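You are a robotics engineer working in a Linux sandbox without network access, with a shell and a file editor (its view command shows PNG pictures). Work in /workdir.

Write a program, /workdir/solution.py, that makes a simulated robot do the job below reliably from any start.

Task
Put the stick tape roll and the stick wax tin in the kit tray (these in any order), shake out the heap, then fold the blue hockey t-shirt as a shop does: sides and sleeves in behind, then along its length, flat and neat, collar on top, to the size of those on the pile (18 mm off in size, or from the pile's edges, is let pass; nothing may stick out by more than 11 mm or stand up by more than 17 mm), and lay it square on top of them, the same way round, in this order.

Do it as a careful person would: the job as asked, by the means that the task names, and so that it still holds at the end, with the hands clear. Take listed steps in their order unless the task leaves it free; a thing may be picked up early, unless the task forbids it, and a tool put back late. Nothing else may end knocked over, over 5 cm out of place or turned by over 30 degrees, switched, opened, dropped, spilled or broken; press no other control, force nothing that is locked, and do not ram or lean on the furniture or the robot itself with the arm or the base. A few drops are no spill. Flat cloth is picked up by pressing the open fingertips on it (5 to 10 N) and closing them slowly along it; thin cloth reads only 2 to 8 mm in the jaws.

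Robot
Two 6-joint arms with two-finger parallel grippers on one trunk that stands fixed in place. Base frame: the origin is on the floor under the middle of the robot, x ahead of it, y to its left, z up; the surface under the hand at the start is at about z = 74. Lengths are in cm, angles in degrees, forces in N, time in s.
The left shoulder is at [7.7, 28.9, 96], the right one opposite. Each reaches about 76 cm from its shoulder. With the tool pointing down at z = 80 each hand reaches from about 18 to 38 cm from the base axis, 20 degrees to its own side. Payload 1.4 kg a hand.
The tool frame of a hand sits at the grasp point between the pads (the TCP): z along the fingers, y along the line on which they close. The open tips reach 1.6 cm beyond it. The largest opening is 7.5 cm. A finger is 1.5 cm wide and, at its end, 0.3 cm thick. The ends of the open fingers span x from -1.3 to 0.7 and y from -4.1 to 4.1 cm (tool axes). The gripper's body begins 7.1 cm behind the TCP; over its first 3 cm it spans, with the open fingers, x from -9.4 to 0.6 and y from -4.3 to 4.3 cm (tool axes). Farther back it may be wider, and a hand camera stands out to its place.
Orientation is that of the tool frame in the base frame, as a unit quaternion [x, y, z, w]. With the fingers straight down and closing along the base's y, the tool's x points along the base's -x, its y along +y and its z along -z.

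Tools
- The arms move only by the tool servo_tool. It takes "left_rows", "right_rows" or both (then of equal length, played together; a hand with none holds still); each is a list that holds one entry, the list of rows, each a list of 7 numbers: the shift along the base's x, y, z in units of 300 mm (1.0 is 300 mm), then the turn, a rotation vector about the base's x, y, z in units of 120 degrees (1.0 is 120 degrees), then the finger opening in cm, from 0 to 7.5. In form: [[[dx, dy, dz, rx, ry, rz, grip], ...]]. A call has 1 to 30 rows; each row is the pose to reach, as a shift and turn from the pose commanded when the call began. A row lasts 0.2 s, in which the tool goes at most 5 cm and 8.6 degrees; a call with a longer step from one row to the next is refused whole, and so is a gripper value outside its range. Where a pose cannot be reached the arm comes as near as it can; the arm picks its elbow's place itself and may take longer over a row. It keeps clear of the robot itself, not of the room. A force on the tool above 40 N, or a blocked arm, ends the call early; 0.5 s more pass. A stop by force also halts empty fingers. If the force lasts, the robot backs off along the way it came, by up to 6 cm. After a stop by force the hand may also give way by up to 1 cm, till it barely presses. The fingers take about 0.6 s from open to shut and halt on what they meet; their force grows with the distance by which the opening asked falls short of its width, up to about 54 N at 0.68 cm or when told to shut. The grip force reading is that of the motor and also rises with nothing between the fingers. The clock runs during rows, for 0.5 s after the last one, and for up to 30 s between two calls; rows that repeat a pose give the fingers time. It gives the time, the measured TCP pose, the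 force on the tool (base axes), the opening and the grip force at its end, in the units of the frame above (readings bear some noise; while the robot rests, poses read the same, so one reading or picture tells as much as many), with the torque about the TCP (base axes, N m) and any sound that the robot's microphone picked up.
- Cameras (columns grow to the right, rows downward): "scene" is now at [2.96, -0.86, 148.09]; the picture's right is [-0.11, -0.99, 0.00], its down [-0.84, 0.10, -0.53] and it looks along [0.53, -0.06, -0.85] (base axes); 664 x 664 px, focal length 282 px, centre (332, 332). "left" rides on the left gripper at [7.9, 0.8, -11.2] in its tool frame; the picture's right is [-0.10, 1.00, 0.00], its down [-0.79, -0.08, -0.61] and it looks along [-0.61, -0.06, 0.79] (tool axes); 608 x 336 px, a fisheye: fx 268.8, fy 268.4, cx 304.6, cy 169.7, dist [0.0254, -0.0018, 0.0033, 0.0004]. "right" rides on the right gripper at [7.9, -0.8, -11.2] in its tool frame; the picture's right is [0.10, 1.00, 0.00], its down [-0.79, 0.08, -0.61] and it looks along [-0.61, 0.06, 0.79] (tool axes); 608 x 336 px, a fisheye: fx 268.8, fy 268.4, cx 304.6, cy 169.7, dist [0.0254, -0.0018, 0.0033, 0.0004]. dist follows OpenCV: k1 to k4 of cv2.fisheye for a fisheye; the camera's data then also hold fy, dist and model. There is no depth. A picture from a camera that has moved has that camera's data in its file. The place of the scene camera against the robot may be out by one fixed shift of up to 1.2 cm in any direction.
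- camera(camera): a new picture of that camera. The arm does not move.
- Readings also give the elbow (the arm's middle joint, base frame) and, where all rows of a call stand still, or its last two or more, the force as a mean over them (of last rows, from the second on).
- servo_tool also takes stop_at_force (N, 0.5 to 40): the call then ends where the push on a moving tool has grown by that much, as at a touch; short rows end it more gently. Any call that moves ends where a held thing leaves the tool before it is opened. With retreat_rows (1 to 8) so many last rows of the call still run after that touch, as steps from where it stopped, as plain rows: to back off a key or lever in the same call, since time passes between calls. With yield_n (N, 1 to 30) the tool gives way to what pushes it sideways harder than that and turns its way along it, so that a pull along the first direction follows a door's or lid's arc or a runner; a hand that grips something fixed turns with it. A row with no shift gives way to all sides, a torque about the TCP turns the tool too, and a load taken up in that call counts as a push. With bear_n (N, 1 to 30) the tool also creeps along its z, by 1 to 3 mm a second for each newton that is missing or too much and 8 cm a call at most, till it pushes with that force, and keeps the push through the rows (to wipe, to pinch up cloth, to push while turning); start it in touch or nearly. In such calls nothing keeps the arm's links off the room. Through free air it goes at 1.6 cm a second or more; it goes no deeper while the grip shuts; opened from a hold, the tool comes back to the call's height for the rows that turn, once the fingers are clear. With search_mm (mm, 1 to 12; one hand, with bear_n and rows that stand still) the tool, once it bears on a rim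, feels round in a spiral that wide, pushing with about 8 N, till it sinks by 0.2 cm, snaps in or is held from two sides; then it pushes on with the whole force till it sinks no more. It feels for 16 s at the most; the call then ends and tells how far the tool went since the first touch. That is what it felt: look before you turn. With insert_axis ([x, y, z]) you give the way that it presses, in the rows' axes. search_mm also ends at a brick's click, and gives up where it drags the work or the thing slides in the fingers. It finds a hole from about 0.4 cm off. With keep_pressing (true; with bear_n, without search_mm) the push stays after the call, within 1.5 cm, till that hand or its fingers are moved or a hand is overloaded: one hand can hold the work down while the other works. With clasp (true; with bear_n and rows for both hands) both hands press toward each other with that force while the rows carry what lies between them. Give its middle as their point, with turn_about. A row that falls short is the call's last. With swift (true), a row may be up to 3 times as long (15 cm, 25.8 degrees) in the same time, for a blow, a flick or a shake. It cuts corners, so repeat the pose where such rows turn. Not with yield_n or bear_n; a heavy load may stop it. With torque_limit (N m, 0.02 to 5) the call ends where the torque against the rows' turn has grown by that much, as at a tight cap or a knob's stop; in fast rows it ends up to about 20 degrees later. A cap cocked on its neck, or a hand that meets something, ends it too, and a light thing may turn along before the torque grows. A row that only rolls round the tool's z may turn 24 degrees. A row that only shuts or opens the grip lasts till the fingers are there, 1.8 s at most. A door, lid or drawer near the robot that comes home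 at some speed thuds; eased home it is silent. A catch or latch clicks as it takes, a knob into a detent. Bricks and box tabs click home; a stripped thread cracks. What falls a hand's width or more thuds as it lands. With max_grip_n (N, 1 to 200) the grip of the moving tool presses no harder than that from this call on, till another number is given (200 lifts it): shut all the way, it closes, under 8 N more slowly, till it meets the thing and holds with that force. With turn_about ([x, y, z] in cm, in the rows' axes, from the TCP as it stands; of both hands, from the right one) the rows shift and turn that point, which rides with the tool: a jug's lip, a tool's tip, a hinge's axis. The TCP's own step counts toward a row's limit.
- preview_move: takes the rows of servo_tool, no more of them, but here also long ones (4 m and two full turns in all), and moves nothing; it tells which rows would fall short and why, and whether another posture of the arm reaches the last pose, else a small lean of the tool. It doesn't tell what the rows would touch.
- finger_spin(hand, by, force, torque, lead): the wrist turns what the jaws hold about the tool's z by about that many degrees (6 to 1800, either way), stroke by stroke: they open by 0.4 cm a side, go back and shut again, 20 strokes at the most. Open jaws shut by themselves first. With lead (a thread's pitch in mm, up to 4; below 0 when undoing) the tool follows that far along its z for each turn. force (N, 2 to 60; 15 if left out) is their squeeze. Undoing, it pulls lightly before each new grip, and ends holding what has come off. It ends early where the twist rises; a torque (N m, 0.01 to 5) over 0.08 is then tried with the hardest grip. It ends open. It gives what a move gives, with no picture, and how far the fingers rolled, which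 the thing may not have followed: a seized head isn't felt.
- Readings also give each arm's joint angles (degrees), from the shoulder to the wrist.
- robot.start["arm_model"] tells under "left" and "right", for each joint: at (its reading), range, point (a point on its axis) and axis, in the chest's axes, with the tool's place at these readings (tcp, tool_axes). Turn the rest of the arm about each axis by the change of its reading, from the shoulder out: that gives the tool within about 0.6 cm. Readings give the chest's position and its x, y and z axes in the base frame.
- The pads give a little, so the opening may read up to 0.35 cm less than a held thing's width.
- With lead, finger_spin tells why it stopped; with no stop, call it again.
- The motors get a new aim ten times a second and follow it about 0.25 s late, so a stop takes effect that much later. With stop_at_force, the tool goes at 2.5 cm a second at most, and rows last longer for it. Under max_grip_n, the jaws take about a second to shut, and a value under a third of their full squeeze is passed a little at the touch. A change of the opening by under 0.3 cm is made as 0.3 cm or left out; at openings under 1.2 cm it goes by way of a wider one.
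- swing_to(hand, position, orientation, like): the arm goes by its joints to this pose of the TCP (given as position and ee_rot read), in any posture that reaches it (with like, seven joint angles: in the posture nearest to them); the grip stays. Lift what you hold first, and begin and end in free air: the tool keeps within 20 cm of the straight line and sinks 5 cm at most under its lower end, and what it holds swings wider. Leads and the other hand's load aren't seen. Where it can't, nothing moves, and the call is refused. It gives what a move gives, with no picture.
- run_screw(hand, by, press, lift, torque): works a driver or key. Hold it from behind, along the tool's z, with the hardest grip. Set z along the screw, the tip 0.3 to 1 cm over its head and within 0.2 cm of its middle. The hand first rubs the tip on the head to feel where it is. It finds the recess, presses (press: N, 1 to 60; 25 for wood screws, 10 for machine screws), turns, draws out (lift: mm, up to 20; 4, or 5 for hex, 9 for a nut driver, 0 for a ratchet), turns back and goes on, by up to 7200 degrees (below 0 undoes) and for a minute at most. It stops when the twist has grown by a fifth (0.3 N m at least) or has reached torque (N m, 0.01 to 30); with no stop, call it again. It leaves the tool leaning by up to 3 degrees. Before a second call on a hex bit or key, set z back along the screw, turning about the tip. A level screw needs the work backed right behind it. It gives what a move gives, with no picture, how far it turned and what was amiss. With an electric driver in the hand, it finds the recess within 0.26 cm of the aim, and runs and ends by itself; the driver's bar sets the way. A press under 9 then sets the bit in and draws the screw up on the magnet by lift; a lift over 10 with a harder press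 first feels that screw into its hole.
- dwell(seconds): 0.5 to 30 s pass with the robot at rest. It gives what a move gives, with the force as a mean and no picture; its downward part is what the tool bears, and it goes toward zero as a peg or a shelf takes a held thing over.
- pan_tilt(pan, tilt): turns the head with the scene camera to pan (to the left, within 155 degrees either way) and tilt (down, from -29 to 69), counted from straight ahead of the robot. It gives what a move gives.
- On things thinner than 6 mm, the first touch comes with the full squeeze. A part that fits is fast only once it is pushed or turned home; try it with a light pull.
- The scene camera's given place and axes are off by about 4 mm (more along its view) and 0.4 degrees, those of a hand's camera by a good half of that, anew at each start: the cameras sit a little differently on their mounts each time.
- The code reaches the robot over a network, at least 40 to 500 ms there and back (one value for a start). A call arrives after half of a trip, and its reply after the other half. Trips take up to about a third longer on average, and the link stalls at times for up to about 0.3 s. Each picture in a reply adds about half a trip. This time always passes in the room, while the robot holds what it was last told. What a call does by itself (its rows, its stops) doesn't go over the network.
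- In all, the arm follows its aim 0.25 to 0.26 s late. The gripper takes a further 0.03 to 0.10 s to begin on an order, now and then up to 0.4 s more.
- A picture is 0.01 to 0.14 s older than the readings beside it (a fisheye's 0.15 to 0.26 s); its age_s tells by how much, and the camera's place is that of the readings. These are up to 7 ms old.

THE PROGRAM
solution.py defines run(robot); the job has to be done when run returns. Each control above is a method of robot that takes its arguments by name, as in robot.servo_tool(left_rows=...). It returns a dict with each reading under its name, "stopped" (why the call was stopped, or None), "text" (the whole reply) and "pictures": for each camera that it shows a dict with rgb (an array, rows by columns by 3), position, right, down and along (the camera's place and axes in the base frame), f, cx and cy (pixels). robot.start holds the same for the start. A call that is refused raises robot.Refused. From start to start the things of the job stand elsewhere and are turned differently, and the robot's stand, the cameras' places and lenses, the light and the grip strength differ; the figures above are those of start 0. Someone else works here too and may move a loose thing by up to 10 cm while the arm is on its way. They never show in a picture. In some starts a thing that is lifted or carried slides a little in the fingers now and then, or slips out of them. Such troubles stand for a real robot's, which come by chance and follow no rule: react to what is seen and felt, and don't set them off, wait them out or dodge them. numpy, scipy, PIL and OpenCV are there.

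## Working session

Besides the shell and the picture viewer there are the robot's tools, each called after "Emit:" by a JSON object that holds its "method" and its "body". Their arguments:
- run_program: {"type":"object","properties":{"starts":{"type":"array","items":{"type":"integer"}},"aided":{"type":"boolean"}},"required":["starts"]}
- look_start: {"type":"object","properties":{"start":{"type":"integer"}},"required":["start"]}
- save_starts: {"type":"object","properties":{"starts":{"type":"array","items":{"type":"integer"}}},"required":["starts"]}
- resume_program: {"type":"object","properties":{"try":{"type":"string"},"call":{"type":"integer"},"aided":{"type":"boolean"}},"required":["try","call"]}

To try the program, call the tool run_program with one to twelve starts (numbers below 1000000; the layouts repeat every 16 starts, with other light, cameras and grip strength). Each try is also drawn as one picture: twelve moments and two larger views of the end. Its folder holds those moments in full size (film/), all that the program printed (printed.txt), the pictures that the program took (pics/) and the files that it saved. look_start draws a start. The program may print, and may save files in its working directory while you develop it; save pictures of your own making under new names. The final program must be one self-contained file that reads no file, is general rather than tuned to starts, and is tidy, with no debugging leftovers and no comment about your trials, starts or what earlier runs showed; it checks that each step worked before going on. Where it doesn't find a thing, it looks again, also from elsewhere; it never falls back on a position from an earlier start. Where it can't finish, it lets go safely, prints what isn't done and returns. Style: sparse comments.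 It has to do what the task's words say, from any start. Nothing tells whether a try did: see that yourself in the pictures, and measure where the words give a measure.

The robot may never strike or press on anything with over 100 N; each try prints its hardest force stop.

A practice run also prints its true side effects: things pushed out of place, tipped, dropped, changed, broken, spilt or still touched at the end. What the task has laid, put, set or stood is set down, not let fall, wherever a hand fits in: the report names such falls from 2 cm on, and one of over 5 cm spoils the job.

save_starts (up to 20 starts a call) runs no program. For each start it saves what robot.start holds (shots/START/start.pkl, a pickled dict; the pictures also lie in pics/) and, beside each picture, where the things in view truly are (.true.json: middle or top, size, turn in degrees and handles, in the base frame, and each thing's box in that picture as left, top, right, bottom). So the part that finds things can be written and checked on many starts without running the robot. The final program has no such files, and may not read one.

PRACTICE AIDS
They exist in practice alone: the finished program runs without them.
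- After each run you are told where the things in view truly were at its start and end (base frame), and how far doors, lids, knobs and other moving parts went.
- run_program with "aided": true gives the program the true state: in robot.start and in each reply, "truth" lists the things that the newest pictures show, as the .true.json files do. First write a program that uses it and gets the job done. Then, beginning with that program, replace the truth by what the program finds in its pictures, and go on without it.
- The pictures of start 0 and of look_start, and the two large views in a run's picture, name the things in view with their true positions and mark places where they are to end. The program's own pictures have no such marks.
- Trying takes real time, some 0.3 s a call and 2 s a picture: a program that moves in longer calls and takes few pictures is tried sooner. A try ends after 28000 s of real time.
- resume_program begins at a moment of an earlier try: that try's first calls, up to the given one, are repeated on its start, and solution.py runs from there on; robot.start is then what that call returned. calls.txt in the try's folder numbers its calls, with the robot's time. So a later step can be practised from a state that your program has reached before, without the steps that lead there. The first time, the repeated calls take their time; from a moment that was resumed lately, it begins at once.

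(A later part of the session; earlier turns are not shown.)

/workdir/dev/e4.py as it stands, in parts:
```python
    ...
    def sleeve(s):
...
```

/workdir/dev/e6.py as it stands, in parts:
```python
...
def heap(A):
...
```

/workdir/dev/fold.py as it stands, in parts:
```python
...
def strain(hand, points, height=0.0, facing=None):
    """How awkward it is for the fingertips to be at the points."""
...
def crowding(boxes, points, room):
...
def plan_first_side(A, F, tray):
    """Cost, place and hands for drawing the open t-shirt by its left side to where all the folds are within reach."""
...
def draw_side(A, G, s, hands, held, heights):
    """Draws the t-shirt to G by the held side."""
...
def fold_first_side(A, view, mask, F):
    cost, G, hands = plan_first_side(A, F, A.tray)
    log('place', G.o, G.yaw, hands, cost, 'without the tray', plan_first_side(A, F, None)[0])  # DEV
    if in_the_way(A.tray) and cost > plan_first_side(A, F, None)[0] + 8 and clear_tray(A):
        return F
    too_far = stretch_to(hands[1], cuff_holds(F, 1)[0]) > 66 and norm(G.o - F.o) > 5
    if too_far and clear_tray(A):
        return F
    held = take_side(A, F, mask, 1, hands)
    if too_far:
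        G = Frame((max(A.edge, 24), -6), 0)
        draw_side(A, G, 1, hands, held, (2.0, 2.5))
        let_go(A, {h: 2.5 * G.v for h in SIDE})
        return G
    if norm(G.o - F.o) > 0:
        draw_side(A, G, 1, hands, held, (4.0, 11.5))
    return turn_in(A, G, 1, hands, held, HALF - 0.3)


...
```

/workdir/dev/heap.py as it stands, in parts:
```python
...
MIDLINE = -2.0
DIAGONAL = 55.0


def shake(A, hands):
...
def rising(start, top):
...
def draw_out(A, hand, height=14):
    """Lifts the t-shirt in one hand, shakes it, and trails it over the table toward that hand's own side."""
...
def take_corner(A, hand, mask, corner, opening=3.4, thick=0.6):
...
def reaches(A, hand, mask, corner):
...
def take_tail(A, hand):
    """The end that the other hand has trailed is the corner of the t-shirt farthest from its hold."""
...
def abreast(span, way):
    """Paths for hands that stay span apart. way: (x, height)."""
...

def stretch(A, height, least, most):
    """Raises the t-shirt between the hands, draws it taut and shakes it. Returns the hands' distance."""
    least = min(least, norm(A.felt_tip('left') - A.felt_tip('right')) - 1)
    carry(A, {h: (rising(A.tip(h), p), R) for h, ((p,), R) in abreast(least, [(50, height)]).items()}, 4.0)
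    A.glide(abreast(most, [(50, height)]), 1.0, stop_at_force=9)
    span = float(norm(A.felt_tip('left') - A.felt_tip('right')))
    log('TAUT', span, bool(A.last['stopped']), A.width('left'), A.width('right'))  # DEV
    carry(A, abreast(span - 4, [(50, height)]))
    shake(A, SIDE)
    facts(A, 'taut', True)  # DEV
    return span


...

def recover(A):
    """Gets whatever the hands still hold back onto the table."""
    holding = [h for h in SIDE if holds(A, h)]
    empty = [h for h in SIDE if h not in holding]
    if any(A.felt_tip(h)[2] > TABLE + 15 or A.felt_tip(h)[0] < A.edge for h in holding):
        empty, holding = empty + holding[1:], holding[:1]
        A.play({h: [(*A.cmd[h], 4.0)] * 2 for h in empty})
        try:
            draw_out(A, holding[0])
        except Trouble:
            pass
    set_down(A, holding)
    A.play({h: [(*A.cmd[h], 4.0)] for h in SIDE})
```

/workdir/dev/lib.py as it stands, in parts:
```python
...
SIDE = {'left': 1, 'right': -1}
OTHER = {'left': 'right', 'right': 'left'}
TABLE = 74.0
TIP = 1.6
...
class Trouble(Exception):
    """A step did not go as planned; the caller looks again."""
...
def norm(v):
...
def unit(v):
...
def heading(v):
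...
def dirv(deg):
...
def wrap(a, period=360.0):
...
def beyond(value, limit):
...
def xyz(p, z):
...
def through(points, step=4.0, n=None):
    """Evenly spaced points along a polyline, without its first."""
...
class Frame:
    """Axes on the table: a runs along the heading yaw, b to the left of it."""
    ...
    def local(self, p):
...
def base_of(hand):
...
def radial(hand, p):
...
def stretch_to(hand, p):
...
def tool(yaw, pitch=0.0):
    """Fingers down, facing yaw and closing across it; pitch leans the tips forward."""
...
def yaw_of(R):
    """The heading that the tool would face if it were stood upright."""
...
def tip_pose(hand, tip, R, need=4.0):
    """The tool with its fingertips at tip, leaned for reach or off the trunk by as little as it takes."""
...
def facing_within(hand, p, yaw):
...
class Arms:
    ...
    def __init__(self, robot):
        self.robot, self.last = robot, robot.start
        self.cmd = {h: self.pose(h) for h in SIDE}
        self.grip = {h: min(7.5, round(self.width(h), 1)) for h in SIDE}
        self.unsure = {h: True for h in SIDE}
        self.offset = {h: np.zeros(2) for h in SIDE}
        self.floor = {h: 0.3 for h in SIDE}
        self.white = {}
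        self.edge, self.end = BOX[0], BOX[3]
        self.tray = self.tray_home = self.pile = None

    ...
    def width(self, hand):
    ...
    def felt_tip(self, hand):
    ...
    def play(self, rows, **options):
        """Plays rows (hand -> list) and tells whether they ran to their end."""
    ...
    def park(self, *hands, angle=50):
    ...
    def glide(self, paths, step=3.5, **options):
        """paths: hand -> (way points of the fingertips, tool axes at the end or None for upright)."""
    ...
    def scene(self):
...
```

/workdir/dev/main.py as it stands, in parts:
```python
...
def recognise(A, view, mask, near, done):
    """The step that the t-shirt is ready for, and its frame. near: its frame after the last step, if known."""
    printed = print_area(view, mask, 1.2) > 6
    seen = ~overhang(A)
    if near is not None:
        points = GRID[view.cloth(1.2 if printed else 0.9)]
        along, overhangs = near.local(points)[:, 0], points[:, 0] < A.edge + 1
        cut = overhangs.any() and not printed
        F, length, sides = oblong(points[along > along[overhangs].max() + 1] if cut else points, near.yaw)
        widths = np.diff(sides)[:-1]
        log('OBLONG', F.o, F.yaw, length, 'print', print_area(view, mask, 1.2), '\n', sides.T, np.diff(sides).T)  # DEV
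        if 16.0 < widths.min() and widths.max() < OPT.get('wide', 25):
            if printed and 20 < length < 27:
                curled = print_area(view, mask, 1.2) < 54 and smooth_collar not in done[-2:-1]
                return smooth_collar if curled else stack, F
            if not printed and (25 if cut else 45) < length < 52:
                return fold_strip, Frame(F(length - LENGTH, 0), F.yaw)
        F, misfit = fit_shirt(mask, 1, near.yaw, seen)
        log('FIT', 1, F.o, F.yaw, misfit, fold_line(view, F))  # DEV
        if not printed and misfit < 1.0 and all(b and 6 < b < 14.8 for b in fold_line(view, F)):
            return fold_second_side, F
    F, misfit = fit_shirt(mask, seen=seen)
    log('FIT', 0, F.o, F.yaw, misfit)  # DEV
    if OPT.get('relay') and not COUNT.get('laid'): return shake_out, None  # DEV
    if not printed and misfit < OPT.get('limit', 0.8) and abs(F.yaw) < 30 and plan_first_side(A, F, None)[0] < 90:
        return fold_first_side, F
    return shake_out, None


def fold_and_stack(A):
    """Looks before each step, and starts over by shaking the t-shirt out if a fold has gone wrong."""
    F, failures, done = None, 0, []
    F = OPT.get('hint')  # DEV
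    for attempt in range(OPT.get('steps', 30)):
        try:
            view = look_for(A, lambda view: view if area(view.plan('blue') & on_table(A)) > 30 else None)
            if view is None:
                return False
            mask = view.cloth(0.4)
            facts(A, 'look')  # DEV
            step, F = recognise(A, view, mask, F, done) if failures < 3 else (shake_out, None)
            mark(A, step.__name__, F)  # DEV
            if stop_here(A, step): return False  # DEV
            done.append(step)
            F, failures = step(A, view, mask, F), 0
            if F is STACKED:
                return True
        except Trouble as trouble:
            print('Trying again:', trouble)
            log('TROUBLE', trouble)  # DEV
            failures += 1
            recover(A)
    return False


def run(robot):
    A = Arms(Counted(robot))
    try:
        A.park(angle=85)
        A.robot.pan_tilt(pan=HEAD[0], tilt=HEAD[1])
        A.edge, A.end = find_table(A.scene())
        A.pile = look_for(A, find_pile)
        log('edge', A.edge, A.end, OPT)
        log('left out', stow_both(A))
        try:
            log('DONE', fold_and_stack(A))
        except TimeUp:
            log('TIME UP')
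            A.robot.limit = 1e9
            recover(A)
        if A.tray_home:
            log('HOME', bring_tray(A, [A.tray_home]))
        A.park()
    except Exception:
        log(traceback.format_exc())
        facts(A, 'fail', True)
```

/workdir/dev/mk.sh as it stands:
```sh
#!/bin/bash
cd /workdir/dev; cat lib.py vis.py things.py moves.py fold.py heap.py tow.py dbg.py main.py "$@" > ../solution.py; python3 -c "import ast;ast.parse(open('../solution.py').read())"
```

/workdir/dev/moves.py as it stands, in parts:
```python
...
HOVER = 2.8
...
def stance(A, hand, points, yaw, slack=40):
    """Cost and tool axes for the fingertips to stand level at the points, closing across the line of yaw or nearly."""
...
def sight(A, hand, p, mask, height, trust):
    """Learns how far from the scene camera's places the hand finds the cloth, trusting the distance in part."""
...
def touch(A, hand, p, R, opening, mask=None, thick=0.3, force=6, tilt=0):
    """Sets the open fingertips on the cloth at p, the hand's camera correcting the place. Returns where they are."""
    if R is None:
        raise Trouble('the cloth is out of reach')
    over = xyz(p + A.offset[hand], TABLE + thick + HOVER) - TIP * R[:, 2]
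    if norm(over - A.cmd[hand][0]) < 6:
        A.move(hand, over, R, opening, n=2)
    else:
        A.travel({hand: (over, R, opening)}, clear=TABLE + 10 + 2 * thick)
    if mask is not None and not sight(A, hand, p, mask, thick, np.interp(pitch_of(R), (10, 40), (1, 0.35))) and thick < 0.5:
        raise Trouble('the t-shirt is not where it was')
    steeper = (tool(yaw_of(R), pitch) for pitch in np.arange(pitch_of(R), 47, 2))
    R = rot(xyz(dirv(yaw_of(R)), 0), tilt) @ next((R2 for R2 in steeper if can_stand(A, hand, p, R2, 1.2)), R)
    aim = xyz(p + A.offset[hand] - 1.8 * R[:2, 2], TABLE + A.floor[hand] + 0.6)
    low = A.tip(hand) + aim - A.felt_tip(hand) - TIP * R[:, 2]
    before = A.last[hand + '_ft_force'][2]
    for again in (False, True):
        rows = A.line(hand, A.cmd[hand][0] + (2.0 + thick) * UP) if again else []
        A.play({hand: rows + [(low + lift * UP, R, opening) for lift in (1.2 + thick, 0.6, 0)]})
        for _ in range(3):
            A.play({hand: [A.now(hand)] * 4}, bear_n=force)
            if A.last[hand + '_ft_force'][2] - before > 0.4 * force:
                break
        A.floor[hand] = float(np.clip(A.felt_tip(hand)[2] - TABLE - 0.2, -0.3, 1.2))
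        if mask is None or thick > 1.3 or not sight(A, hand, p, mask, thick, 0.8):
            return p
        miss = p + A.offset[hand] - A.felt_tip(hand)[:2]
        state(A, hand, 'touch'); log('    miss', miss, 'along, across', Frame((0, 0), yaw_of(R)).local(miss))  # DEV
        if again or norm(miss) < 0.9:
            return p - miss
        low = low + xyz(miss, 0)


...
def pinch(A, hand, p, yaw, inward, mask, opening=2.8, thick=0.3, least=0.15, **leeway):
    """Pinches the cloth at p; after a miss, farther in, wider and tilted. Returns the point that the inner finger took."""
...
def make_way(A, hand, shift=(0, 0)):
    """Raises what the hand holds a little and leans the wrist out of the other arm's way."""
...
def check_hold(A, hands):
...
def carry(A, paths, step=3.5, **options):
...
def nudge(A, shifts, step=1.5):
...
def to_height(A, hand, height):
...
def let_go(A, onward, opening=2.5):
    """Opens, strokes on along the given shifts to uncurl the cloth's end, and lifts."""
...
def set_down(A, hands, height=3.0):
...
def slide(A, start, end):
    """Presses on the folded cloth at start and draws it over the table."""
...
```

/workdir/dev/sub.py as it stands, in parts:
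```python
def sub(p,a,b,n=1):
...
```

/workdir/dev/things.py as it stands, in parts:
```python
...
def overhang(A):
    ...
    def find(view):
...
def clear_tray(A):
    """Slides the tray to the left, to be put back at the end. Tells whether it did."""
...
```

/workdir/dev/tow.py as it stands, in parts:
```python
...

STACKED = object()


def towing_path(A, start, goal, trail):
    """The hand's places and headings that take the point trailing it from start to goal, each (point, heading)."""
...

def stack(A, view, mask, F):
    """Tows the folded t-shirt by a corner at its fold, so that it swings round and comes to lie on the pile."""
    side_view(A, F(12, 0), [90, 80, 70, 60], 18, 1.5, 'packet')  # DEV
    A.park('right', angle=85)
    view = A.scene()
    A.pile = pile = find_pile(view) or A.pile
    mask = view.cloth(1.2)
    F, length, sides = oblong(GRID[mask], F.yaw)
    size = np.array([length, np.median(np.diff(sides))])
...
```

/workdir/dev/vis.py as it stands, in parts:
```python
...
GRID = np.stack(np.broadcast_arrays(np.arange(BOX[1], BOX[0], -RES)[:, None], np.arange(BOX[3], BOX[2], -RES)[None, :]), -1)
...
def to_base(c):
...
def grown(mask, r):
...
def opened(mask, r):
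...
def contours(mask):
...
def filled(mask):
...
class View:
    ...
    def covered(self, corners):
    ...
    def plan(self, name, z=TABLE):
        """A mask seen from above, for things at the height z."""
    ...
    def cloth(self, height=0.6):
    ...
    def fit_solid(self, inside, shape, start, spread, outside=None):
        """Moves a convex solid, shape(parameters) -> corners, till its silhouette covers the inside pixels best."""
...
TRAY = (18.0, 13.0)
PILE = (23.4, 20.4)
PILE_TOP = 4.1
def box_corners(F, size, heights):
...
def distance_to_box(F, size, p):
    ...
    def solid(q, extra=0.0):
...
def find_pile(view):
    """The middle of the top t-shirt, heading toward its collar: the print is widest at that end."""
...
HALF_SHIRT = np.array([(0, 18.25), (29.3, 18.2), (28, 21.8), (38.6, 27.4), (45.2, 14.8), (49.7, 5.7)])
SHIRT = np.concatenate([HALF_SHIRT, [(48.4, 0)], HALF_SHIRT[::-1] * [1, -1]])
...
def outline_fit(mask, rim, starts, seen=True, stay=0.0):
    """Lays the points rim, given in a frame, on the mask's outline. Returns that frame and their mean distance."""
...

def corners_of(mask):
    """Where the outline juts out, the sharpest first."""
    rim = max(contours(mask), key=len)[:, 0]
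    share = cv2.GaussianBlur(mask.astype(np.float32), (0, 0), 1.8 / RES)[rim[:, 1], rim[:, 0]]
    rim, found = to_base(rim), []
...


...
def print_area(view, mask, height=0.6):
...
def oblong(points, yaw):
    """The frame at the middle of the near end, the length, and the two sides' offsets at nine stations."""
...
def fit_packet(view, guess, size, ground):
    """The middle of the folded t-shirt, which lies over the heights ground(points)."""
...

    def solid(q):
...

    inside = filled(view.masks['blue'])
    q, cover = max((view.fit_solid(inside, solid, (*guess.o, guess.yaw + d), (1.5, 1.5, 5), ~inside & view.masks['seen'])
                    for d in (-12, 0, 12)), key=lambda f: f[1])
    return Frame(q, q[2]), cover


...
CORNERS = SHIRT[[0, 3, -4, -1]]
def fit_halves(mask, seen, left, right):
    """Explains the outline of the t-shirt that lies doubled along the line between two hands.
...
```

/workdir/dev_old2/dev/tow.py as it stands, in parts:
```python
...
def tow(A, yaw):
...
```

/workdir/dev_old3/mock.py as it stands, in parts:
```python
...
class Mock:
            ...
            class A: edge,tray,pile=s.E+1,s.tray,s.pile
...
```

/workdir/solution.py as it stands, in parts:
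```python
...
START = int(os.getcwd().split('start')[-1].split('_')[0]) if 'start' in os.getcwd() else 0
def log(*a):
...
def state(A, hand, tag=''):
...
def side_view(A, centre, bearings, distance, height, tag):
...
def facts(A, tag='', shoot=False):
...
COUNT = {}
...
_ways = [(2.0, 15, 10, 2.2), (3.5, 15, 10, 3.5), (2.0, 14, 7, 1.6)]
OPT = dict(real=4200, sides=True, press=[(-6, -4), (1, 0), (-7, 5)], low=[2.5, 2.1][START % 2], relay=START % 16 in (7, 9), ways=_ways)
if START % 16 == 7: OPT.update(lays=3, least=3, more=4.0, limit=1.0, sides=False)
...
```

View /workdir/v/a.png

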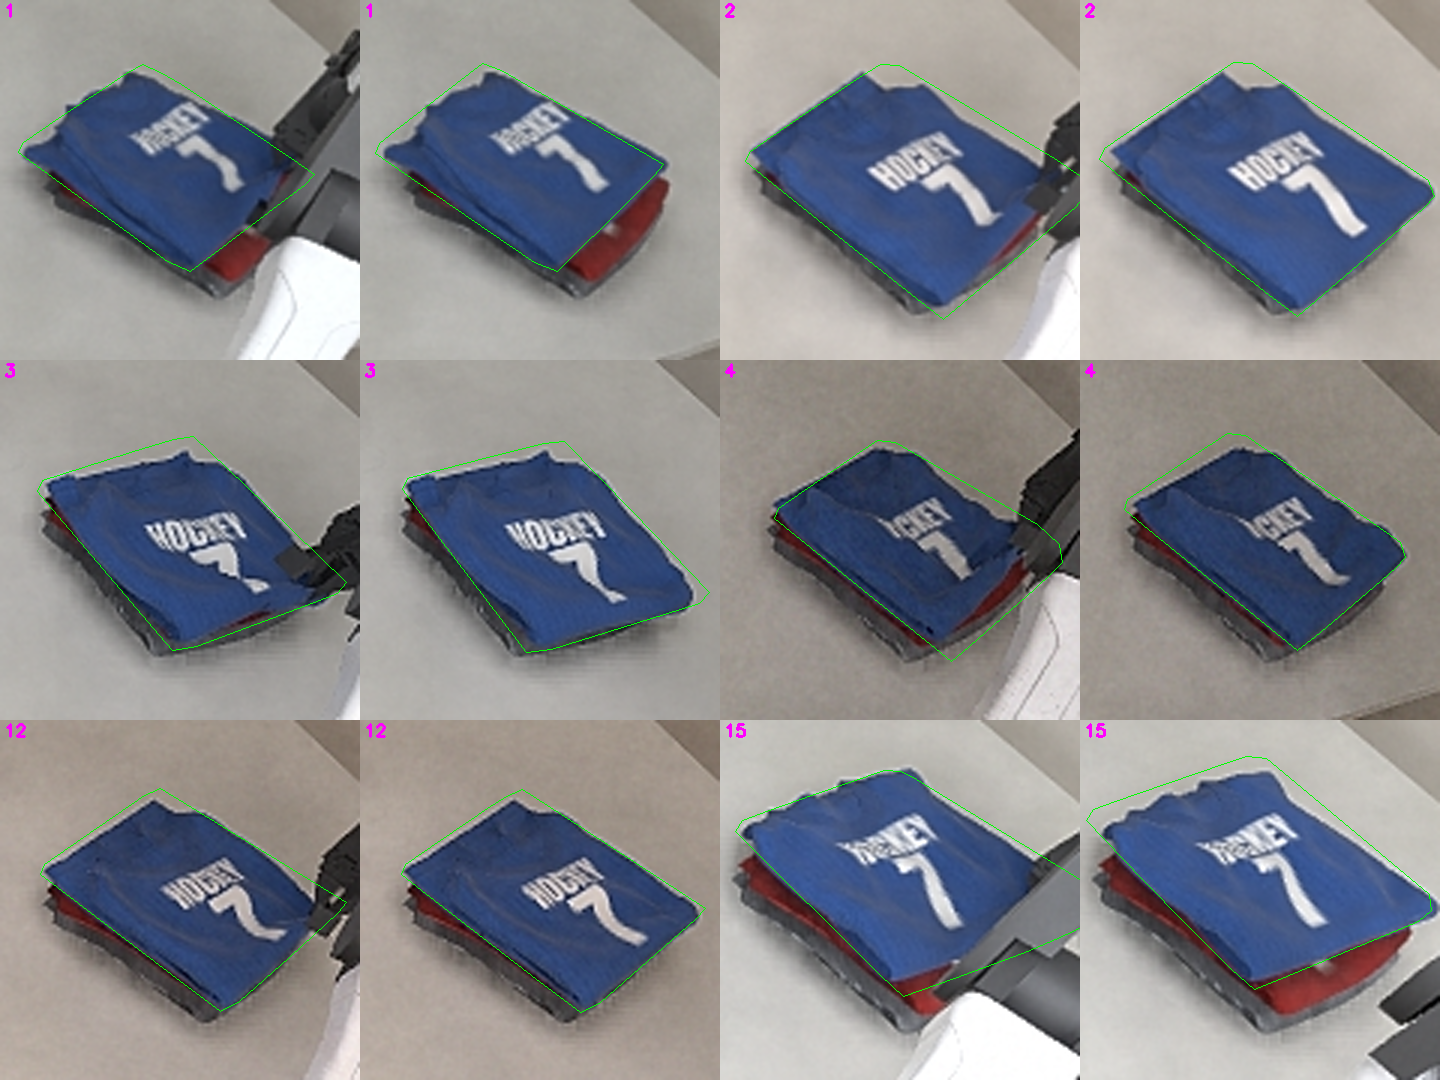

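```bash
cd /workdir/dev; export PYTHONPATH=/workdir/dev; cat sub.py; python3 - <<'EOF'
from sub import sub
# vision
sub('vis.py','''    inside = filled(view.masks['blue'])
    q, cover = max((view.fit_solid(inside, solid, (*guess.o, guess.yaw + d), (1.5, 1.5, 5), ~inside & view.masks['seen'])
                    for d in (-12, 0, 12)), key=lambda f: f[1])
    return Frame(q, q[2]), cover
''','''    blue = (opened(view.masks['blue'], 1) & grown(view.covered(solid((*guess.o, guess.yaw))), 20)).astype(np.uint8)
    if not blue.any():
        return guess, 0.0
    hull = cv2.fillConvexPoly(blue, cv2.convexHull(cv2.findNonZero(blue)), 1) > 0
    inside = hull & ~view.masks['red'] | filled(view.masks['blue'])
    outside = ~inside & (view.masks['seen'] | view.masks['red'])
    q, cover = max((view.fit_solid(inside, solid, (*guess.o, guess.yaw + d), (1.5, 1.5, 5), outside) for d in (-12, 0, 12)),
                   key=lambda f: f[1])
    return Frame(q, q[2]), cover
''')
sub('vis.py','''def corners_of(mask):''','''def fit_yoke(mask, guess):
    """The t-shirt's frame as the outline of its collar and shoulders has it, and the misfit."""
    rim = through([*SHIRT, SHIRT[0]], 0.7)
    starts = [Frame(guess(a, b), guess.yaw) for a in range(-6, 5, 2) for b in (-2, 0, 2)]
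    return outline_fit(mask, rim[(rim[:, 0] > 44) & (np.abs(rim[:, 1]) < 12)], starts, stay=0.005)


def corners_of(mask):''')
sub('lib.py','self.tray = self.tray_home = self.pile = None','self.tray = self.tray_home = self.pile = self.packet = None')
# touch on the pile
sub('moves.py','''    over = xyz(p + A.offset[hand], TABLE + thick + HOVER) - TIP * R[:, 2]''','''    base = PILE_TOP if A.pile and distance_to_box(A.pile, PILE, p) < 1 else 0.0
    over = xyz(p + A.offset[hand], TABLE + base + thick + HOVER) - TIP * R[:, 2]''')
sub('moves.py','clear=TABLE + 10 + 2 * thick)','clear=TABLE + 10 + base + 2 * thick)')
sub('moves.py','not sight(A, hand, p, mask, thick, np.interp','not sight(A, hand, p, mask, base + thick, np.interp')
sub('moves.py','TABLE + A.floor[hand] + 0.6)\n    low','TABLE + base + A.floor[hand] + 0.6)\n    low')
sub('moves.py','A.felt_tip(hand)[2] - TABLE - 0.2, -0.3','A.felt_tip(hand)[2] - TABLE - base - 0.2, -0.3')
sub('moves.py','not sight(A, hand, p, mask, thick, 0.8)','not sight(A, hand, p, mask, base + thick, 0.8)')
sub('fold.py','draw_side(A, G, 1, hands, held, (4.0, 11.5))','draw_side(A, G, 1, hands, held, (max(4.0, norm(held[0] - HALF_SHIRT[0]) + 1.5), 11.5))')
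EOF
python3 - <<'EOF'
s=open('/workdir/dev/heap.py').read()
a=s.index('def stretch(A'); b=s.index('def recover(A)')
new='''def stretch(A):
    """Raises the t-shirt between the hands, draws it taut and shakes it. Returns the hands' distance."""
    place = [(50, 44)]
    least = min(44, norm(A.felt_tip('left') - A.felt_tip('right')) - 1)
    carry(A, {h: (rising(A.tip(h), p), R) for h, ((p,), R) in abreast(least, place).items()}, 4.0)
    A.glide(abreast(62, place), 1.0, stop_at_force=9)
    span = float(norm(A.felt_tip('left') - A.felt_tip('right')))
    log('TAUT', span, bool(A.last['stopped']), A.width('left'), A.width('right'))  # DEV
    carry(A, abreast(span - 4, place))
    shake(A, SIDE)
    facts(A, 'taut', True)  # DEV
    return span


def take_two_corners(A, mask):
    """Lifts the heap by its rim, and works from there to one corner and on to another."""
    centre = GRID[mask].mean(0)
    rim = sorted([*corners_of(mask), *to_base(max(contours(mask), key=len)[::20, 0])], key=lambda p: -norm(p - centre))
    hand, p = next(((h, p) for p in rim for h in sorted(SIDE, key=lambda h: stretch_to(h, p)) if reaches(A, h, mask, p)), (None, None))
    if hand is None:
        raise Trouble('the t-shirt is out of reach')
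    take_corner(A, hand, mask, p, 4.5, 1.5)
    draw_out(A, hand)
    take_tail(A, OTHER[hand])
    set_down(A, [hand], 6)
    draw_out(A, OTHER[hand], 22)
    take_tail(A, hand)


def shift_for(hand, p):
    """How far the t-shirt has to be drawn toward the hand's side for it to reach p."""
    return next((d for d in range(0, 30, 2) if stretch_to(hand, p + [-0.25 * d, SIDE[hand] * d]) < 62), 30)


def next_corner(A, view):
    """The hand that is to change its hold, the place of its next corner, and whether both will then hold a sleeve.

    Held by a sleeve and the opposite hem corner, the t-shirt shows its other sleeve, and which side is up."""
    mask = view.cloth()
    printed = print_area(view, mask) > 8
    misfit, held, corners = fit_halves(mask, view.plan('seen', TABLE + 0.6), *(A.felt_tip(h)[:2] - A.offset[h] for h in SIDE))
    facts(A, 'across'); log('ACROSS misfit', misfit, 'print', print_area(view, mask), 'held', np.ravel(held), [(p.round().tolist(), round(float(c), 1)) for p, c in corners], 'hands', *(A.felt_tip(h)[:2] - A.offset[h] for h in SIDE))  # DEV
    if misfit > 2.4:
        return None
    at = {h: next((k for k in range(4) if norm(CORNERS[k] - p) < 7), None) for h, p in zip(SIDE, held)}
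    if None not in at.values() and abs(at['left'] - at['right']) == 2:
        hand = next(h for h in SIDE if (at[h] in SLEEVES) == printed)
        return hand, next(corners[k][0] for k in SLEEVES if k not in at.values()), not printed
    options = []
    for hand, kept in zip(SIDE, held[::-1]):
        for k, (p, clear) in enumerate(corners):
            j, shift = at[OTHER[hand]], shift_for(hand, p)
            if clear > 2.5 and k not in at.values() and shift <= 22:
                worth = 0 if j is None else 100 + 10 * (k not in SLEEVES) if abs(j - k) == 2 else 50
                options.append((worth + norm(CORNERS[k] - kept) / 10 - 0.3 * shift + 0.3 * min(clear, 10), hand, p))
    return (*max(options, key=lambda o: o[0])[1:], False) if options else None


def change_hold(A, hand, p):
    """The hand lets go and takes the corner at p."""
    shift = min(shift_for(hand, p), 22)
    move = np.array([max(-0.25 * shift, 23 - A.tip(hand)[0]), SIDE[hand] * shift, 0])
    if shift:
        nudge(A, {h: move for h in SIDE}, 3.0)
    set_down(A, [hand])
    A.park(hand)
    mask, p = A.scene().cloth(), p + 0.7 * move[:2]
    options = [q for q in corners_of(mask)[:7] if reaches(A, hand, mask, q)]
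    facts(A, 'change'); log('CHANGE', hand, 'shift', shift, p, np.ravel(options))  # DEV
    if not options:
        raise Trouble('no corner has come out')
    take_corner(A, hand, mask, min(enumerate(options), key=lambda o: norm(o[1] - p) + 0.7 * o[0])[1], 3.0, 0.4)


def hang_by_the_sleeves(A):
    """Returns the hands' distance once they hold both sleeves, with the print facing away from the robot."""
    x, sleeves = max(A.edge + 1.5, 27), False
    for _ in range(10):
        span = stretch(A)
        if sleeves and 48 < span < DIAGONAL:
            return span
        carry(A, abreast(span - 2, [(72, 42), (70, 34), (x + 6, 8), (x, 3.5)]), 4.0)
        view = A.scene()
        choice = next_corner(A, view)
        log('CHOICE', choice)  # DEV
        if choice:
            hand, p, sleeves = choice
            change_hold(A, hand, p)
        else:
            p, sleeves = max(corners_of(view.cloth()), key=lambda p: p[0]), False
            hand = min(SIDE, key=lambda h: stretch_to(h, p))
            change_hold(A, hand, p)
            set_down(A, [OTHER[hand]])
            draw_out(A, hand, 22)
            take_tail(A, OTHER[hand])
    raise Trouble('the sleeves do not come out')


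def way():  # DEV
    return OPT['ways'][COUNT.get('laid', 0) % len(OPT['ways'])]  # DEV


def lay_by_the_sleeves(A, span):
    """Draws the body over the table's edge onto its print, and comes back a little to lay the yoke out ahead.

    Returns the frame that the yoke should have, or None if the print is up."""
    x, far = max(A.edge - 4, 20), A.edge + 26
    up, back = way()[:2]
    carry(A, abreast(span - 2, [(x + 2, 44), (x, 38), (x + 1, 27), (x + 12, 19), (far, up)]), 4.0)
    view = A.scene()
    facts(A, 'yoke'); log('YOKE', way(), 'print', print_area(view, view.cloth()))  # DEV
    if print_area(view, view.cloth()) > 8:
        return None
    carry(A, abreast(span - 2, [(far - 0.6 * back, 0.45 * up), (far - back, 2.0)]), 2.5)
    middle = np.mean([A.felt_tip(h)[:2] - A.offset[h] for h in SIDE], 0)
    facts(A, 'yoke2', True)  # DEV
    let_go(A, {h: (0.7, 2.2 * s) for h, s in SIDE.items()})
    return Frame(middle - [39, 0], 0)


def draw_forward(A, view, mask, F):
    """Draws the t-shirt out by its shoulders till the hem is at the table's edge."""
    F, misfit = fit_yoke(mask, F)
    b, height = way()[2:]
    a = np.interp(b, (5.7, 14.8), (49.7, 45.2)) - 1.4
    facts(A, 'zed'); log('ZED', F(48.4, 0), F.yaw, 'misfit', misfit)  # DEV
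    if misfit > 1.0:
        raise Trouble('the shoulders have not come out')
    for h, s in SIDE.items():
        pinch(A, h, F(a, s * b), F.yaw, -0.5 * dirv(F.yaw + s * 26), mask, slack=20)
        if h == 'left':
            make_way(A, h)
    G = Frame((max(A.edge - 2.5, 22), MIDLINE), 0)
    ends = {h: G(a, s * (b - 0.2), height + A.floor[h]) + xyz(A.offset[h], 0) for h, s in SIDE.items()}
    carry(A, {h: ([xyz(0.85 * A.tip(h) + 0.15 * end, end[2]), end], tool(0)) for h, end in ends.items()}, 2.5)
    nudge(A, {h: to_height(A, h, 2.5) + [0.7, 0, 0] for h in SIDE})
    facts(A, 'laid', True); COUNT['laid'] = COUNT.get('laid', 0) + 1  # DEV
    let_go(A, {h: (1.0, 0.5 * s) for h, s in SIDE.items()})
    return G


def spread(A, span):
    F = lay_by_the_sleeves(A, span) or lay_by_the_sleeves(A, hang_by_the_sleeves(A))
    if F is None:
        raise Trouble('the t-shirt lies with its print up')
    view = A.scene()
    return draw_forward(A, view, view.cloth(0.4), F)


def sleeve_tips(A, mask, F):
    """The corners of the outline at the sleeves' tips, if both are there and within reach."""
    corners = corners_of(mask)
    tips = {h: min(corners, key=lambda p: norm(p - F(38.6, s * 27.4)), default=F.o) for h, s in SIDE.items()}
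    return tips if all(norm(tips[h] - F(38.6, s * 27.4)) < 6 and reaches(A, h, mask, tips[h]) for h, s in SIDE.items()) else None


def lay_again(A, view, mask, F):
    if clear_tray(A):
        return None
    for h, tip in sleeve_tips(A, mask, F).items():
        take_corner(A, h, mask, tip, 3.0, 0.4)
    span = stretch(A)
    return spread(A, span if 48 < span < DIAGONAL else hang_by_the_sleeves(A))


def shake_out(A, view, mask, _):
    if clear_tray(A):
        return None
    take_two_corners(A, mask)
    return spread(A, hang_by_the_sleeves(A))


'''
s=s[:a]+new+s[b:]
s=s.replace("DIAGONAL = 55.0\n","DIAGONAL = 55.5\nSLEEVES = (1, 2)\n")
open('/workdir/dev/heap.py','w').write(s)

s=open('/workdir/dev/tow.py').read()
a=s.index('def stack(A')
new='''def drape(A, points):
    return PILE_TOP * np.clip(1.15 - distance_to_box(A.pile, PILE, points) / 8, 0, 1)


def take_fold(A, view, F, held):
    """Pinches all layers at the point held of the packet's fold."""
    mask = view.cloth(1.2 + float(drape(A, F(*held))))
    pinch(A, 'right', F(*held), F.yaw + 90, -0.3 * dirv(F.yaw + heading(held)), mask, 4.6, 1.2, 0.3, slack=20)


def measure_packet(A, view, mask, F):
    A.park('right', angle=85)
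    view = A.scene()
    A.pile = find_pile(view) or A.pile
    mask = view.cloth(1.2)
    F, length, sides = oblong(GRID[mask], F.yaw)
    A.packet = (Frame(F(length / 2, 0), F.yaw), np.array([length, np.median(np.diff(sides))]))
    facts(A, 'packet'); log('PACKET', F.o, F.yaw, A.packet[1], 'print', print_area(view, mask, 2.0), 'pile', A.pile.o, A.pile.yaw, '\\n', sides.T)  # DEV
    return stack(A, view, mask, A.packet[0])


def stack(A, view, mask, F):
    """Tows the folded t-shirt by a corner at its fold, so that it swings round and comes to lie on the pile."""
    pile, size = A.pile, A.packet[1]
    goal = Frame(pile(-0.4, 0), pile.yaw + 1.6)
    held = (1.7, 3.0) - size / 2
    reach, slant = norm(held), heading(held)
    trail = reach + GYRATION / reach

    def trailing(P, lead=0.0):
        return P(*held) - trail * dirv(P.yaw + slant - lead), P.yaw + slant - lead

    def cost(back):
        P = Frame(F(-back, 0), F.yaw)
        hand, headings, _ = towing_path(A, trailing(P), trailing(goal, 3.5), trail)
        swept = [box_corners(Frame(p - reach * dirv(a), a - slant), size, [0]) for p, a in zip(hand[:20], headings)]
        hit = beyond(2.0, distance_to_box(A.tray, TRAY, np.concatenate(swept)).min()) if A.tray else 0
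        return strain('right', P(*held), 0, P.yaw + slant) + 6 * hit + 0.2 * back + 6 * (back > 0) + crowding((A.tray, pile), P(*held), 8)

    back = min((0, *range(6, 40, 4)), key=cost) if abs(wrap(F.yaw - 180)) < 40 else 0
    log('back', back, [round(cost(b)) for b in (0, *range(6, 40, 4))])  # DEV
    if back:
        A.packet = None
        slide(A, F(-2, 0), F(-2 - back, 0))
        return F
    take_fold(A, view, F, held)
    twist = wrap(yaw_of(A.cmd['right'][1]) - F.yaw - slant)

    def ground(points):
        return np.maximum(drape(A, points), A.felt_tip('right')[2] - TABLE - 1.2 - 0.4 * norm(points - F(*held)))

    for stop in (32, 15, 7, 0):
        hand, headings, points = towing_path(A, trailing(F), trailing(goal, 3.5), trail)
        left = np.linspace(1, 0, len(points)) * norm(np.diff(points, axis=0)).sum()
        n = max(int((left >= stop).sum()), 2)
        hand += A.tip('right')[:2] - hand[0]
        hand = base_of('right') + (hand - base_of('right')) * np.minimum(1, 71 / stretch_to('right', hand))[:, None]
        lift = np.clip(np.maximum((14 - distance_to_box(pile, PILE, hand)) / 9, (stretch_to('right', hand) - 56) / 10), 0, 1)
        z = TABLE + A.floor['right'] + 1.8 + lift * np.interp(left, (3, 14), (PILE_TOP, 5.5))
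        way = through(np.c_[hand, z, headings / 20][:n], 3.0)
        A.play({'right': [(*tip_pose('right', p[:3], facing_within('right', p, 20 * p[3] + twist), 3), 0) for p in way]})
        check_hold(A, ['right'])
        F = guess = Frame(points[n - 1] + (trail - reach) * dirv(headings[n - 1]), headings[n - 1] - slant)
        seen, cover = fit_packet(A.scene(), guess, size, ground)
        F = seen if cover > 0.6 and abs(seen.yaw - guess.yaw) < 35 else guess
        A.packet = (F, size)
        facts(A, 'tow'); state(A, 'right', 'tow'); log('TOW', stop, 'guess', goal.local(guess.o), guess.yaw - goal.yaw, 'seen', goal.local(F.o), F.yaw - goal.yaw, 'cover', cover)  # DEV
    for _ in range(2):
        along, across = Frame(F.o, F.yaw + slant).local(goal.o)
        share = (trail - reach) / trail
        swing = (across * share + math.radians(goal.yaw - F.yaw) * trail * 0.35) / (share ** 2 + 0.35)
        shift = Frame((0, 0), F.yaw + slant)(np.clip(along, 0, 3.0), 0.8 * swing)
        if norm(shift) < 0.6 or cover < 0.6:
            break
        nudge(A, {'right': xyz(shift * min(1, 4 / norm(shift)), 0)})
        F, cover = fit_packet(A.scene(), F, size, ground)
        log('TRIM', shift, 'seen', goal.local(F.o), F.yaw - goal.yaw, 'cover', cover)  # DEV
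    let_go(A, {'right': (0, 0)}, 3.5)
    A.park('right', angle=85)
    return F


def corner_errors(F, goal, size):
    """For each corner of the packet at F, the way to its place at goal, in F's axes."""
    corners = np.array([(1, 1), (1, -1), (-1, -1), (-1, 1)]) * size / 2
    return corners, F.local(goal(*corners.T)) - corners


def best_tug(A, F, size):
    """Where to pinch the fold and how to move that point, and the error that would be left."""
    corners, errors = corner_errors(F, Frame(A.pile.o, A.pile.yaw + 1.6), size)
    options = [(9.0, None, None)]
    for b in np.linspace(-1, 1, 7) * (size[1] / 2 - 3.0):
        held = np.array([1.7 - size[0] / 2, b])
        if stance(A, 'right', F(*held), F.yaw + 90, 20)[1] is None:
            continue

        def moves(points, pull):
            return pull + (held[0] * pull[1] - held[1] * pull[0]) / GYRATION * points[..., ::-1] * [-1, 1]

        fit = least_squares(lambda f: np.r_[(moves(corners, f) - errors).ravel(), 6 * beyond(-f @ unit(held), 0)], [0.0, 0.0])
        options.append((float(np.abs(moves(corners, fit.x) - errors).max()), held, moves(held, fit.x)))
    return min(options, key=lambda o: o[0])


def square_up(A, view, mask, F):
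    """Tugs at the fold of the t-shirt on the pile where that brings its edges nearer to the pile's."""
    size = A.packet[1]
    error = np.abs(corner_errors(F, Frame(A.pile.o, A.pile.yaw + 1.6), size)[1]).max()
    left, held, move = best_tug(A, F, size)
    facts(A, 'end'); log('END', A.pile.local(F.o), F.yaw - A.pile.yaw - 1.6, 'error', error, 'tug', left, held, move)  # DEV
    if error < OPT.get('square', 1.3) or left > error - 0.5:
        r = radial('right', A.pile.o); side_view(A, A.pile.o, [r], 19, 4.0, 'pile'); side_view(A, A.pile.o, [r - 70, r - 60, r - 50, r - 40], 19, 4.0, 'pile2')  # DEV
        return STACKED
    take_fold(A, view, F, held)
    move = Frame((0, 0), F.yaw)(*(move + 0.5 * unit(held)))
    raised = A.tip('right') + to_height(A, 'right', PILE_TOP + 1.5)
    carry(A, {'right': ([raised, raised + xyz(move, 0)], A.cmd['right'][1])}, 1.2)
    facts(A, 'tug', True)  # DEV
    let_go(A, {'right': (0, 0)}, 3.5)
    A.park('right', angle=85)
    return F
'''
s=s[:a]+new
s=s.replace("STACKED = object()\n","STACKED = object()\nGYRATION = 77.0\n")
open('/workdir/dev/tow.py','w').write(s)
from sub import sub
sub('main.py','''    printed = print_area(view, mask, 1.2) > 6
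    seen = ~overhang(A)
''','''    printed = print_area(view, mask, 1.2) > 6
    seen = ~overhang(A)
    if A.packet:
        guess, size = A.packet
        guesses = guess, Frame(GRID[view.cloth(1.5 + float(drape(A, guess.o)))].mean(0), guess.yaw)
        F, cover = max((fit_packet(view, G, size, lambda points: drape(A, points)) for G in guesses), key=lambda f: f[1])
        log('PACKET AT', F.o, F.yaw, cover)  # DEV
        A.packet = (F, size) if cover > 0.6 else None
        if A.packet:
            return square_up if norm(F.o - A.pile.o) < 8 else stack, F
''')
sub('main.py','return smooth_collar if curled else stack, F','return smooth_collar if curled else measure_packet, F')
sub('main.py','''    if OPT.get('relay') and not COUNT.get('laid'): return shake_out, None  # DEV
    if not printed and misfit < OPT.get('limit', 0.8) and abs(F.yaw) < 30 and plan_first_side(A, F, None)[0] < 90:
        return fold_first_side, F
''','''    if COUNT.get('laid', 0) < OPT.get('relay', 0) and not printed and misfit < 2.5 and abs(F.yaw) < 30 and sleeve_tips(A, mask, F): return lay_again, F  # DEV
    if not printed and abs(F.yaw) < 30:
        if misfit < OPT.get('limit', 0.8) and F.o[0] < A.edge - 5 and done[-2:] != [draw_forward] * 2:
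            return draw_forward, F
        if misfit < OPT.get('limit', 0.8) and plan_first_side(A, F, None)[0] < 90:
            return fold_first_side, F
        if misfit < 2.5 and done[-3:] != [lay_again] * 3 and sleeve_tips(A, mask, F):
            return lay_again, F
''')
sub('main.py','''            if F is STACKED:
''','''            if F is STACKED or done[-4:] == [square_up] * 4:
''')
sub('things.py','''    A.park()
    found = find(A.scene())''','''    A.park(angle=85 if A.packet else 50)
    found = find(A.scene())''')
EOF
grep -n "A.park('right', angle=85)" tow.py; cat > o1.py <<'EOF'


_ways = [(13, 11, 10.5, 4.0), (13, 8, 13.5, 4.0), (14, 13, 8.0, 4.0), (12, 9, 11.0, 7.0), (13, 11, 14.0, 7.0)]
OPT = dict(real=4200, sides=True, low=2.5, ways=_ways[START % 5:] + _ways[:START % 5])
if START % 16 in (7, 9, 11, 2): OPT.update(relay=9, sides=False)
EOF
cd /workdir; dev/mk.sh o1.py; sed -i 's/real=4200/real=200/' solution.py; (timeout 400 python3 dev/mock.py 7 > /tmp/m1.txt 2>&1 &); timeout 400 python3 dev/mock.py 5 > /tmp/m2.txt 2>&1; sleep 5; tail -30 /tmp/m1.txt /tmp/m2.txt; W=170 dev/lg.sh mock 'Error|TROUBLE|MISS|FIT|TOW|TRIM|END|DONE|File|LAID|TAUT|ACROSS|CHOICE|CHANGE|YOKE|ZED|MARK' 7 5
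```

```text
def sub(p,a,b,n=1):
    p='/workdir/dev/'+p
    s=open(p).read(); assert s.count(a)>=1,(p,a); open(p,'w').write(s.replace(a,b) if n==0 else s.replace(a,b,n))
43:    A.park('right', angle=85)
110:    A.park('right', angle=85)
152:    A.park('right', angle=85)
== 7 t=1002.6 real=153
FIT 0 [ 26.6 -11.8] -2.0 0.17
MARK shake_out 7
FIT 0 [ 26.6 -11.8] -2.0 0.17
MARK shake_out 23
TAUT 51.21 True 0.35 0.35
LAID [22.5 -2.7] 0.0 misfit 1.8 print 0.0 tips [64.7 22.6 76.2] [ 64.8 -26.6 76.2]
TAUT 51.99 True 0.35 0.35
LAID [22.6 -2.6] 0.0 misfit 1.82 print 0.0 tips [64.8 21.9 77.5] [ 64.8 -25.9 77.5]
TAUT 52.0 True 0.35 0.35
LAID [22.6 -2.6] 0.0 misfit 1.86 print 0.0 tips [64.8 22.6 75.6] [ 64.8 -26.6 75.6]
TROUBLE no lay
FIT 0 [22.6 -2.6] 0.0 2.03
MARK shake_out 73
TAUT 49.12 True 0.35 0.35
TAUT 54.01 True 0.35 0.35
ACROSS 54.01 print 0.0
TAUT 56.6 True 0.35 0.35
ACROSS 56.6 print 0.0
TAUT 46.25 True 0.35 0.35
TAUT 50.62 True 0.35 0.35
TAUT 48.88 True 0.35 0.35
TAUT 52.0 True 0.35 0.35
ACROSS 52.0 print 0.0
TAUT 54.0 True 0.35 0.35
ACROSS 54.0 print 0.0
TAUT 40.62 True 0.35 0.35
TAUT 50.75 True 0.35 0.35
TAUT 48.23 True 0.35 0.35
TAUT 54.8 True 0.35 0.35
ACROSS 54.8 print 47.94
TAUT 54.8 True 0.35 0.35
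ACROSS 54.8 print 61.56
TAUT 53.0 True 0.35 0.35
TROUBLE the sleeves do not come out
FIT 0 [28.5 27.8] -61.75 8.67
MARK shake_out 389
TAUT 55.99 True 0.35 0.35
ACROSS 55.99 print 0.94
TAUT 36.79 True 0.35 0.35
TAUT 38.94 True 0.35 0.35
TAUT 52.69 True 0.35 0.35
ACROSS 52.69 print 0.0
TAUT 52.0 True 0.35 0.35
ACROSS 52.0 print 0.0
TAUT 52.0 True 0.35 0.35
ACROSS 52.0 print 0.0
TAUT 52.0 True 0.35 0.35
ACROSS 52.0 print 0.0
TAUT 51.21 True 0.35 0.35
== 5 t=2542.8 real=420
FIT 0 [ 8.6 -26.2] 1.0 7.42
MARK shake_out 7
FIT 0 [ 8.6 -26.2] 1.0 7.42
MARK shake_out 23
TROUBLE no corner has come out
FIT 0 [ 8.3 -33. ] -0.25 7.52
MARK shake_out 37
TROUBLE no corner has come out
FIT 0 [ 57.5 -39.1] -183.75 8.01
MARK shake_out 52
TROUBLE no corner has come out
MARK shake_out 66
TROUBLE no corner has come out
MARK shake_out 80
TROUBLE no corner has come out
MARK shake_out 94
TROUBLE no corner has come out
MARK shake_out 108
TROUBLE no corner has come out
MARK shake_out 123
TROUBLE no corner has come out
MARK shake_out 138
TROUBLE no corner has come out
MARK shake_out 152
TAUT 50.23 True 0.35 0.35
TAUT 46.15 True 0.35 0.35
TAUT 45.13 True 0.35 0.35
TAUT 48.35 True 0.35 0.35
FIT 0 [25.9 21.7] -77.75 3.39
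MARK shake_out 242
TAUT 35.0 False 0.35 0.35
TAUT 33.12 True 0.35 0.35
TAUT 35.0 True 0.35 0.35
TAUT 29.21 True 0.35 0.35
TAUT 25.82 True 0.35 0.35
FIT 0 [12.5 3.4] -14.0 4.91
MARK shake_out 393
TAUT 48.18 True 0.35 0.35
TAUT 46.78 True 0.35 0.35
TAUT 50.94 True 0.35 0.35
TAUT 37.55 True 0.35 0.35
TAUT 55.99 True 0.35 0.35
TAUT 48.55 True 0.35 0.35
FIT 0 [60.1 -1.2] -179.25 0.81
MARK shake_out 515
TAUT 35.0 True 0.35 0.35
TAUT 27.02 True 0.35 0.35
LAID [18. -5.2] 10.0 misfit 0.38 print 0.0
FIT 0 [18. -3.6] 7.25 2.01
MARK shake_out 563
TAUT 31.5 True 0.35 0.35
LAID [17.2 -1.3] 6.0 misfit 0.35 print 0.0
FIT 0 [17. -1.1] 4.0 1.66
MARK shake_out 587
TAUT 32.01 True 0.35 0.35
LAID [17.1 -3.4] 8.5 misfit 0.37 print 0.0
FIT 0 [17. -3.4] 7.25 1.78
MARK shake_out 611
TAUT 30.27 True 0.35 0.35
LAID [17.7 -3. ] 0.0 misfit 0.47 print 0.0
TAUT 31.39 True 0.35 0.35
LAID [17.7 -4.5] 3.0 misfit 0.48 print 0.0
FIT 0 [16.6 3.2] -9.75 1.6
MARK shake_out 643
TAUT 30.25 True 0.35 0.35
LAID [19.2 -0.5] 0.0 misfit 0.43 print 0.0
FIT 0 [19.9 -4.1] 4.0 1.95
MARK shake_out 667
TAUT 32.01 True 0.35 0.35
LAID [17.6 -8.3] 4.0 misfit 0.6 print 0.0
TAUT 33.0 True 0.35 0.35
LAID [16.5 -5.1] -4.25 misfit 0.62 print 0.0
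TAUT 33.0 True 0.35 0.35
LAID [17.2 -6.1] 0.0 misfit 0.63 print 0.0
FIT 0 [14.1 -5.2] 14.0 2.09
MARK shake_out 710
TAUT 35.0 True 0.35 0.35
LAID [16. -7.8] 4.75 misfit 0.67 print 0.0
TAUT 35.0 True 0.35 0.35
LAID [16.4 -7.6] 4.0 misfit 0.66 print 0.0
TAUT 35.0 True 0.35 0.35
LAID [16.4 -7.6] 4.0 misfit 0.66 print 0.0
TAUT 35.0 True 0.35 0.35
LAID [16.4 -7.6] 4.0 misfit 0.66 print 0.0
FIT 0 [12.7 -8.1] 12.0 1.72
MARK shake_out 758
TAUT 35.0 True 0.35 0.35
LAID [16.5 -8.9] 8.0 misfit 0.67 print 0.0
TAUT 35.01 True 0.35 0.35
LAID [16.5 -8.9] 8.0 misfit 0.67 print 0.0
TAUT 35.01 True 0.35 0.35
LAID [16.5 -8.9] 8.0 misfit 0.67 print 0.0
TAUT 35.01 True 0.35 0.35
LAID [16.5 -8.9] 8.0 misfit 0.67 print 0.0
FIT 0 [13.9 -3.2] 3.75 1.71
MARK shake_out 806
TAUT 33.51 True 0.35 0.35
LAID [15.7 -7.6] 1.0 misfit 0.64 print 0.0
TAUT 33.01 True 0.35 0.35
LAID [15.9 -7.5] 2.0 misfit 0.63 print 0.0
TAUT 33.01 True 0.35 0.35
LAID [15.9 -7.5] 2.0 misfit 0.63 print 0.0
FIT 0 [12.4 -4.3] 9.5 2.09
MARK shake_out 846
TAUT 34.99 True 0.35 0.35
LAID [15.7 -6.1] 0.0 misfit 0.58 print 0.0
TAUT 35.0 True 0.35 0.35
LAID [15.7 -4.8] -2.5 misfit 0.58 print 0.0
TAUT 35.0 True 0.35 0.35
LAID [15.7 -4.8] -2.5 misfit 0.58 print 0.0
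FIT 0 [14.1 3.7] -11.5 1.57
MARK shake_out 886
TAUT 35.01 True 0.35 0.35
LAID [14.8 -4.5] -3.0 misfit 0.69 print 0.0
TAUT 35.01 True 0.35 0.35
LAID [14.7 -4.6] -2.75 misfit 0.69 print 0.0
TAUT 35.01 True 0.35 0.35
LAID [14.8 -4.5] -3.0 misfit 0.68 print 0.0
TAUT 35.01 True 0.35 0.35
LAID [14.8 -4.5] -3.0 misfit 0.68 print 0.0
FIT 0 [12.2 -5.5] 10.0 2.04
MARK shake_out 934
TAUT 33.5 True 0.35 0.35
LAID [16. -7.2] 0.25 misfit 0.66 print 0.0
TAUT 33.01 True 0.35 0.35
LAID [16.2 -8.9] 5.0 misfit 0.66 print 0.0
TAUT 33.01 True 0.35 0.35
LAID [16.1 -8.4] 3.0 misfit 0.65 print 0.0
TAUT 33.0 True 0.35 0.35
LAID [15.9 -7.8] 1.0 misfit 0.64 print 0.0
FIT 0 [12.5 4.8] -14.0 1.99
MARK shake_out 982
TAUT 33.51 True 0.35 0.35
TAUT 27.9 True 0.35 0.35
TAUT 27.88 True 0.35 0.35
TAUT 27.16 True 0.35 0.35
TAUT 27.12 True 0.35 0.35
FIT 0 [15.1 -0.7] -22.0 3.13
MARK shake_out 1133
TAUT 53.0 True 0.35 0.35
TAUT 44.06 True 0.35 0.35
TAUT 54.8 True 0.35 0.35
TAUT 47.59 True 0.35 0.35
TAUT 56.6 True 0.35 0.35
TAUT 47.6 True 0.35 0.35
TAUT 48.7 True 0.35 0.35
TAUT 48.85 True 0.35 0.35
TAUT 54.8 True 0.35 0.35
TAUT 40.92 True 0.35 0.35
TAUT 52.99 True 0.35 0.35
TROUBLE the hem does not come out
FIT 0 [55.2 3.4] 153.0 3.31
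MARK shake_out 1338
TAUT 48.66 True 0.35 0.35
TAUT 51.2 True 0.35 0.35
TAUT 54.81 True 0.35 0.35
TAUT 41.43 True 0.35 0.35
TAUT 50.92 True 0.35 0.35
TAUT 51.14 True 0.35 0.35
TAUT 52.99 True 0.35 0.35
TAUT 49.3 True 0.35 0.35
FIT 0 [60.5 0. ] -178.0 0.55
MARK shake_out 1494
TAUT 35.0 True 0.35 0.35
TAUT 31.17 True 0.35 0.35
LAID [18. -1.3] -4.0 misfit 0.36 print 0.0
FIT 0 [18.1 -0.4] -4.5 1.74
MARK shake_out 1545
TAUT 32.0 True 0.35 0.35
LAID [17.7 -0.1] -4.75 misfit 0.36 print 0.0
DONE Falsetail: option used in invalid context -- 3
```

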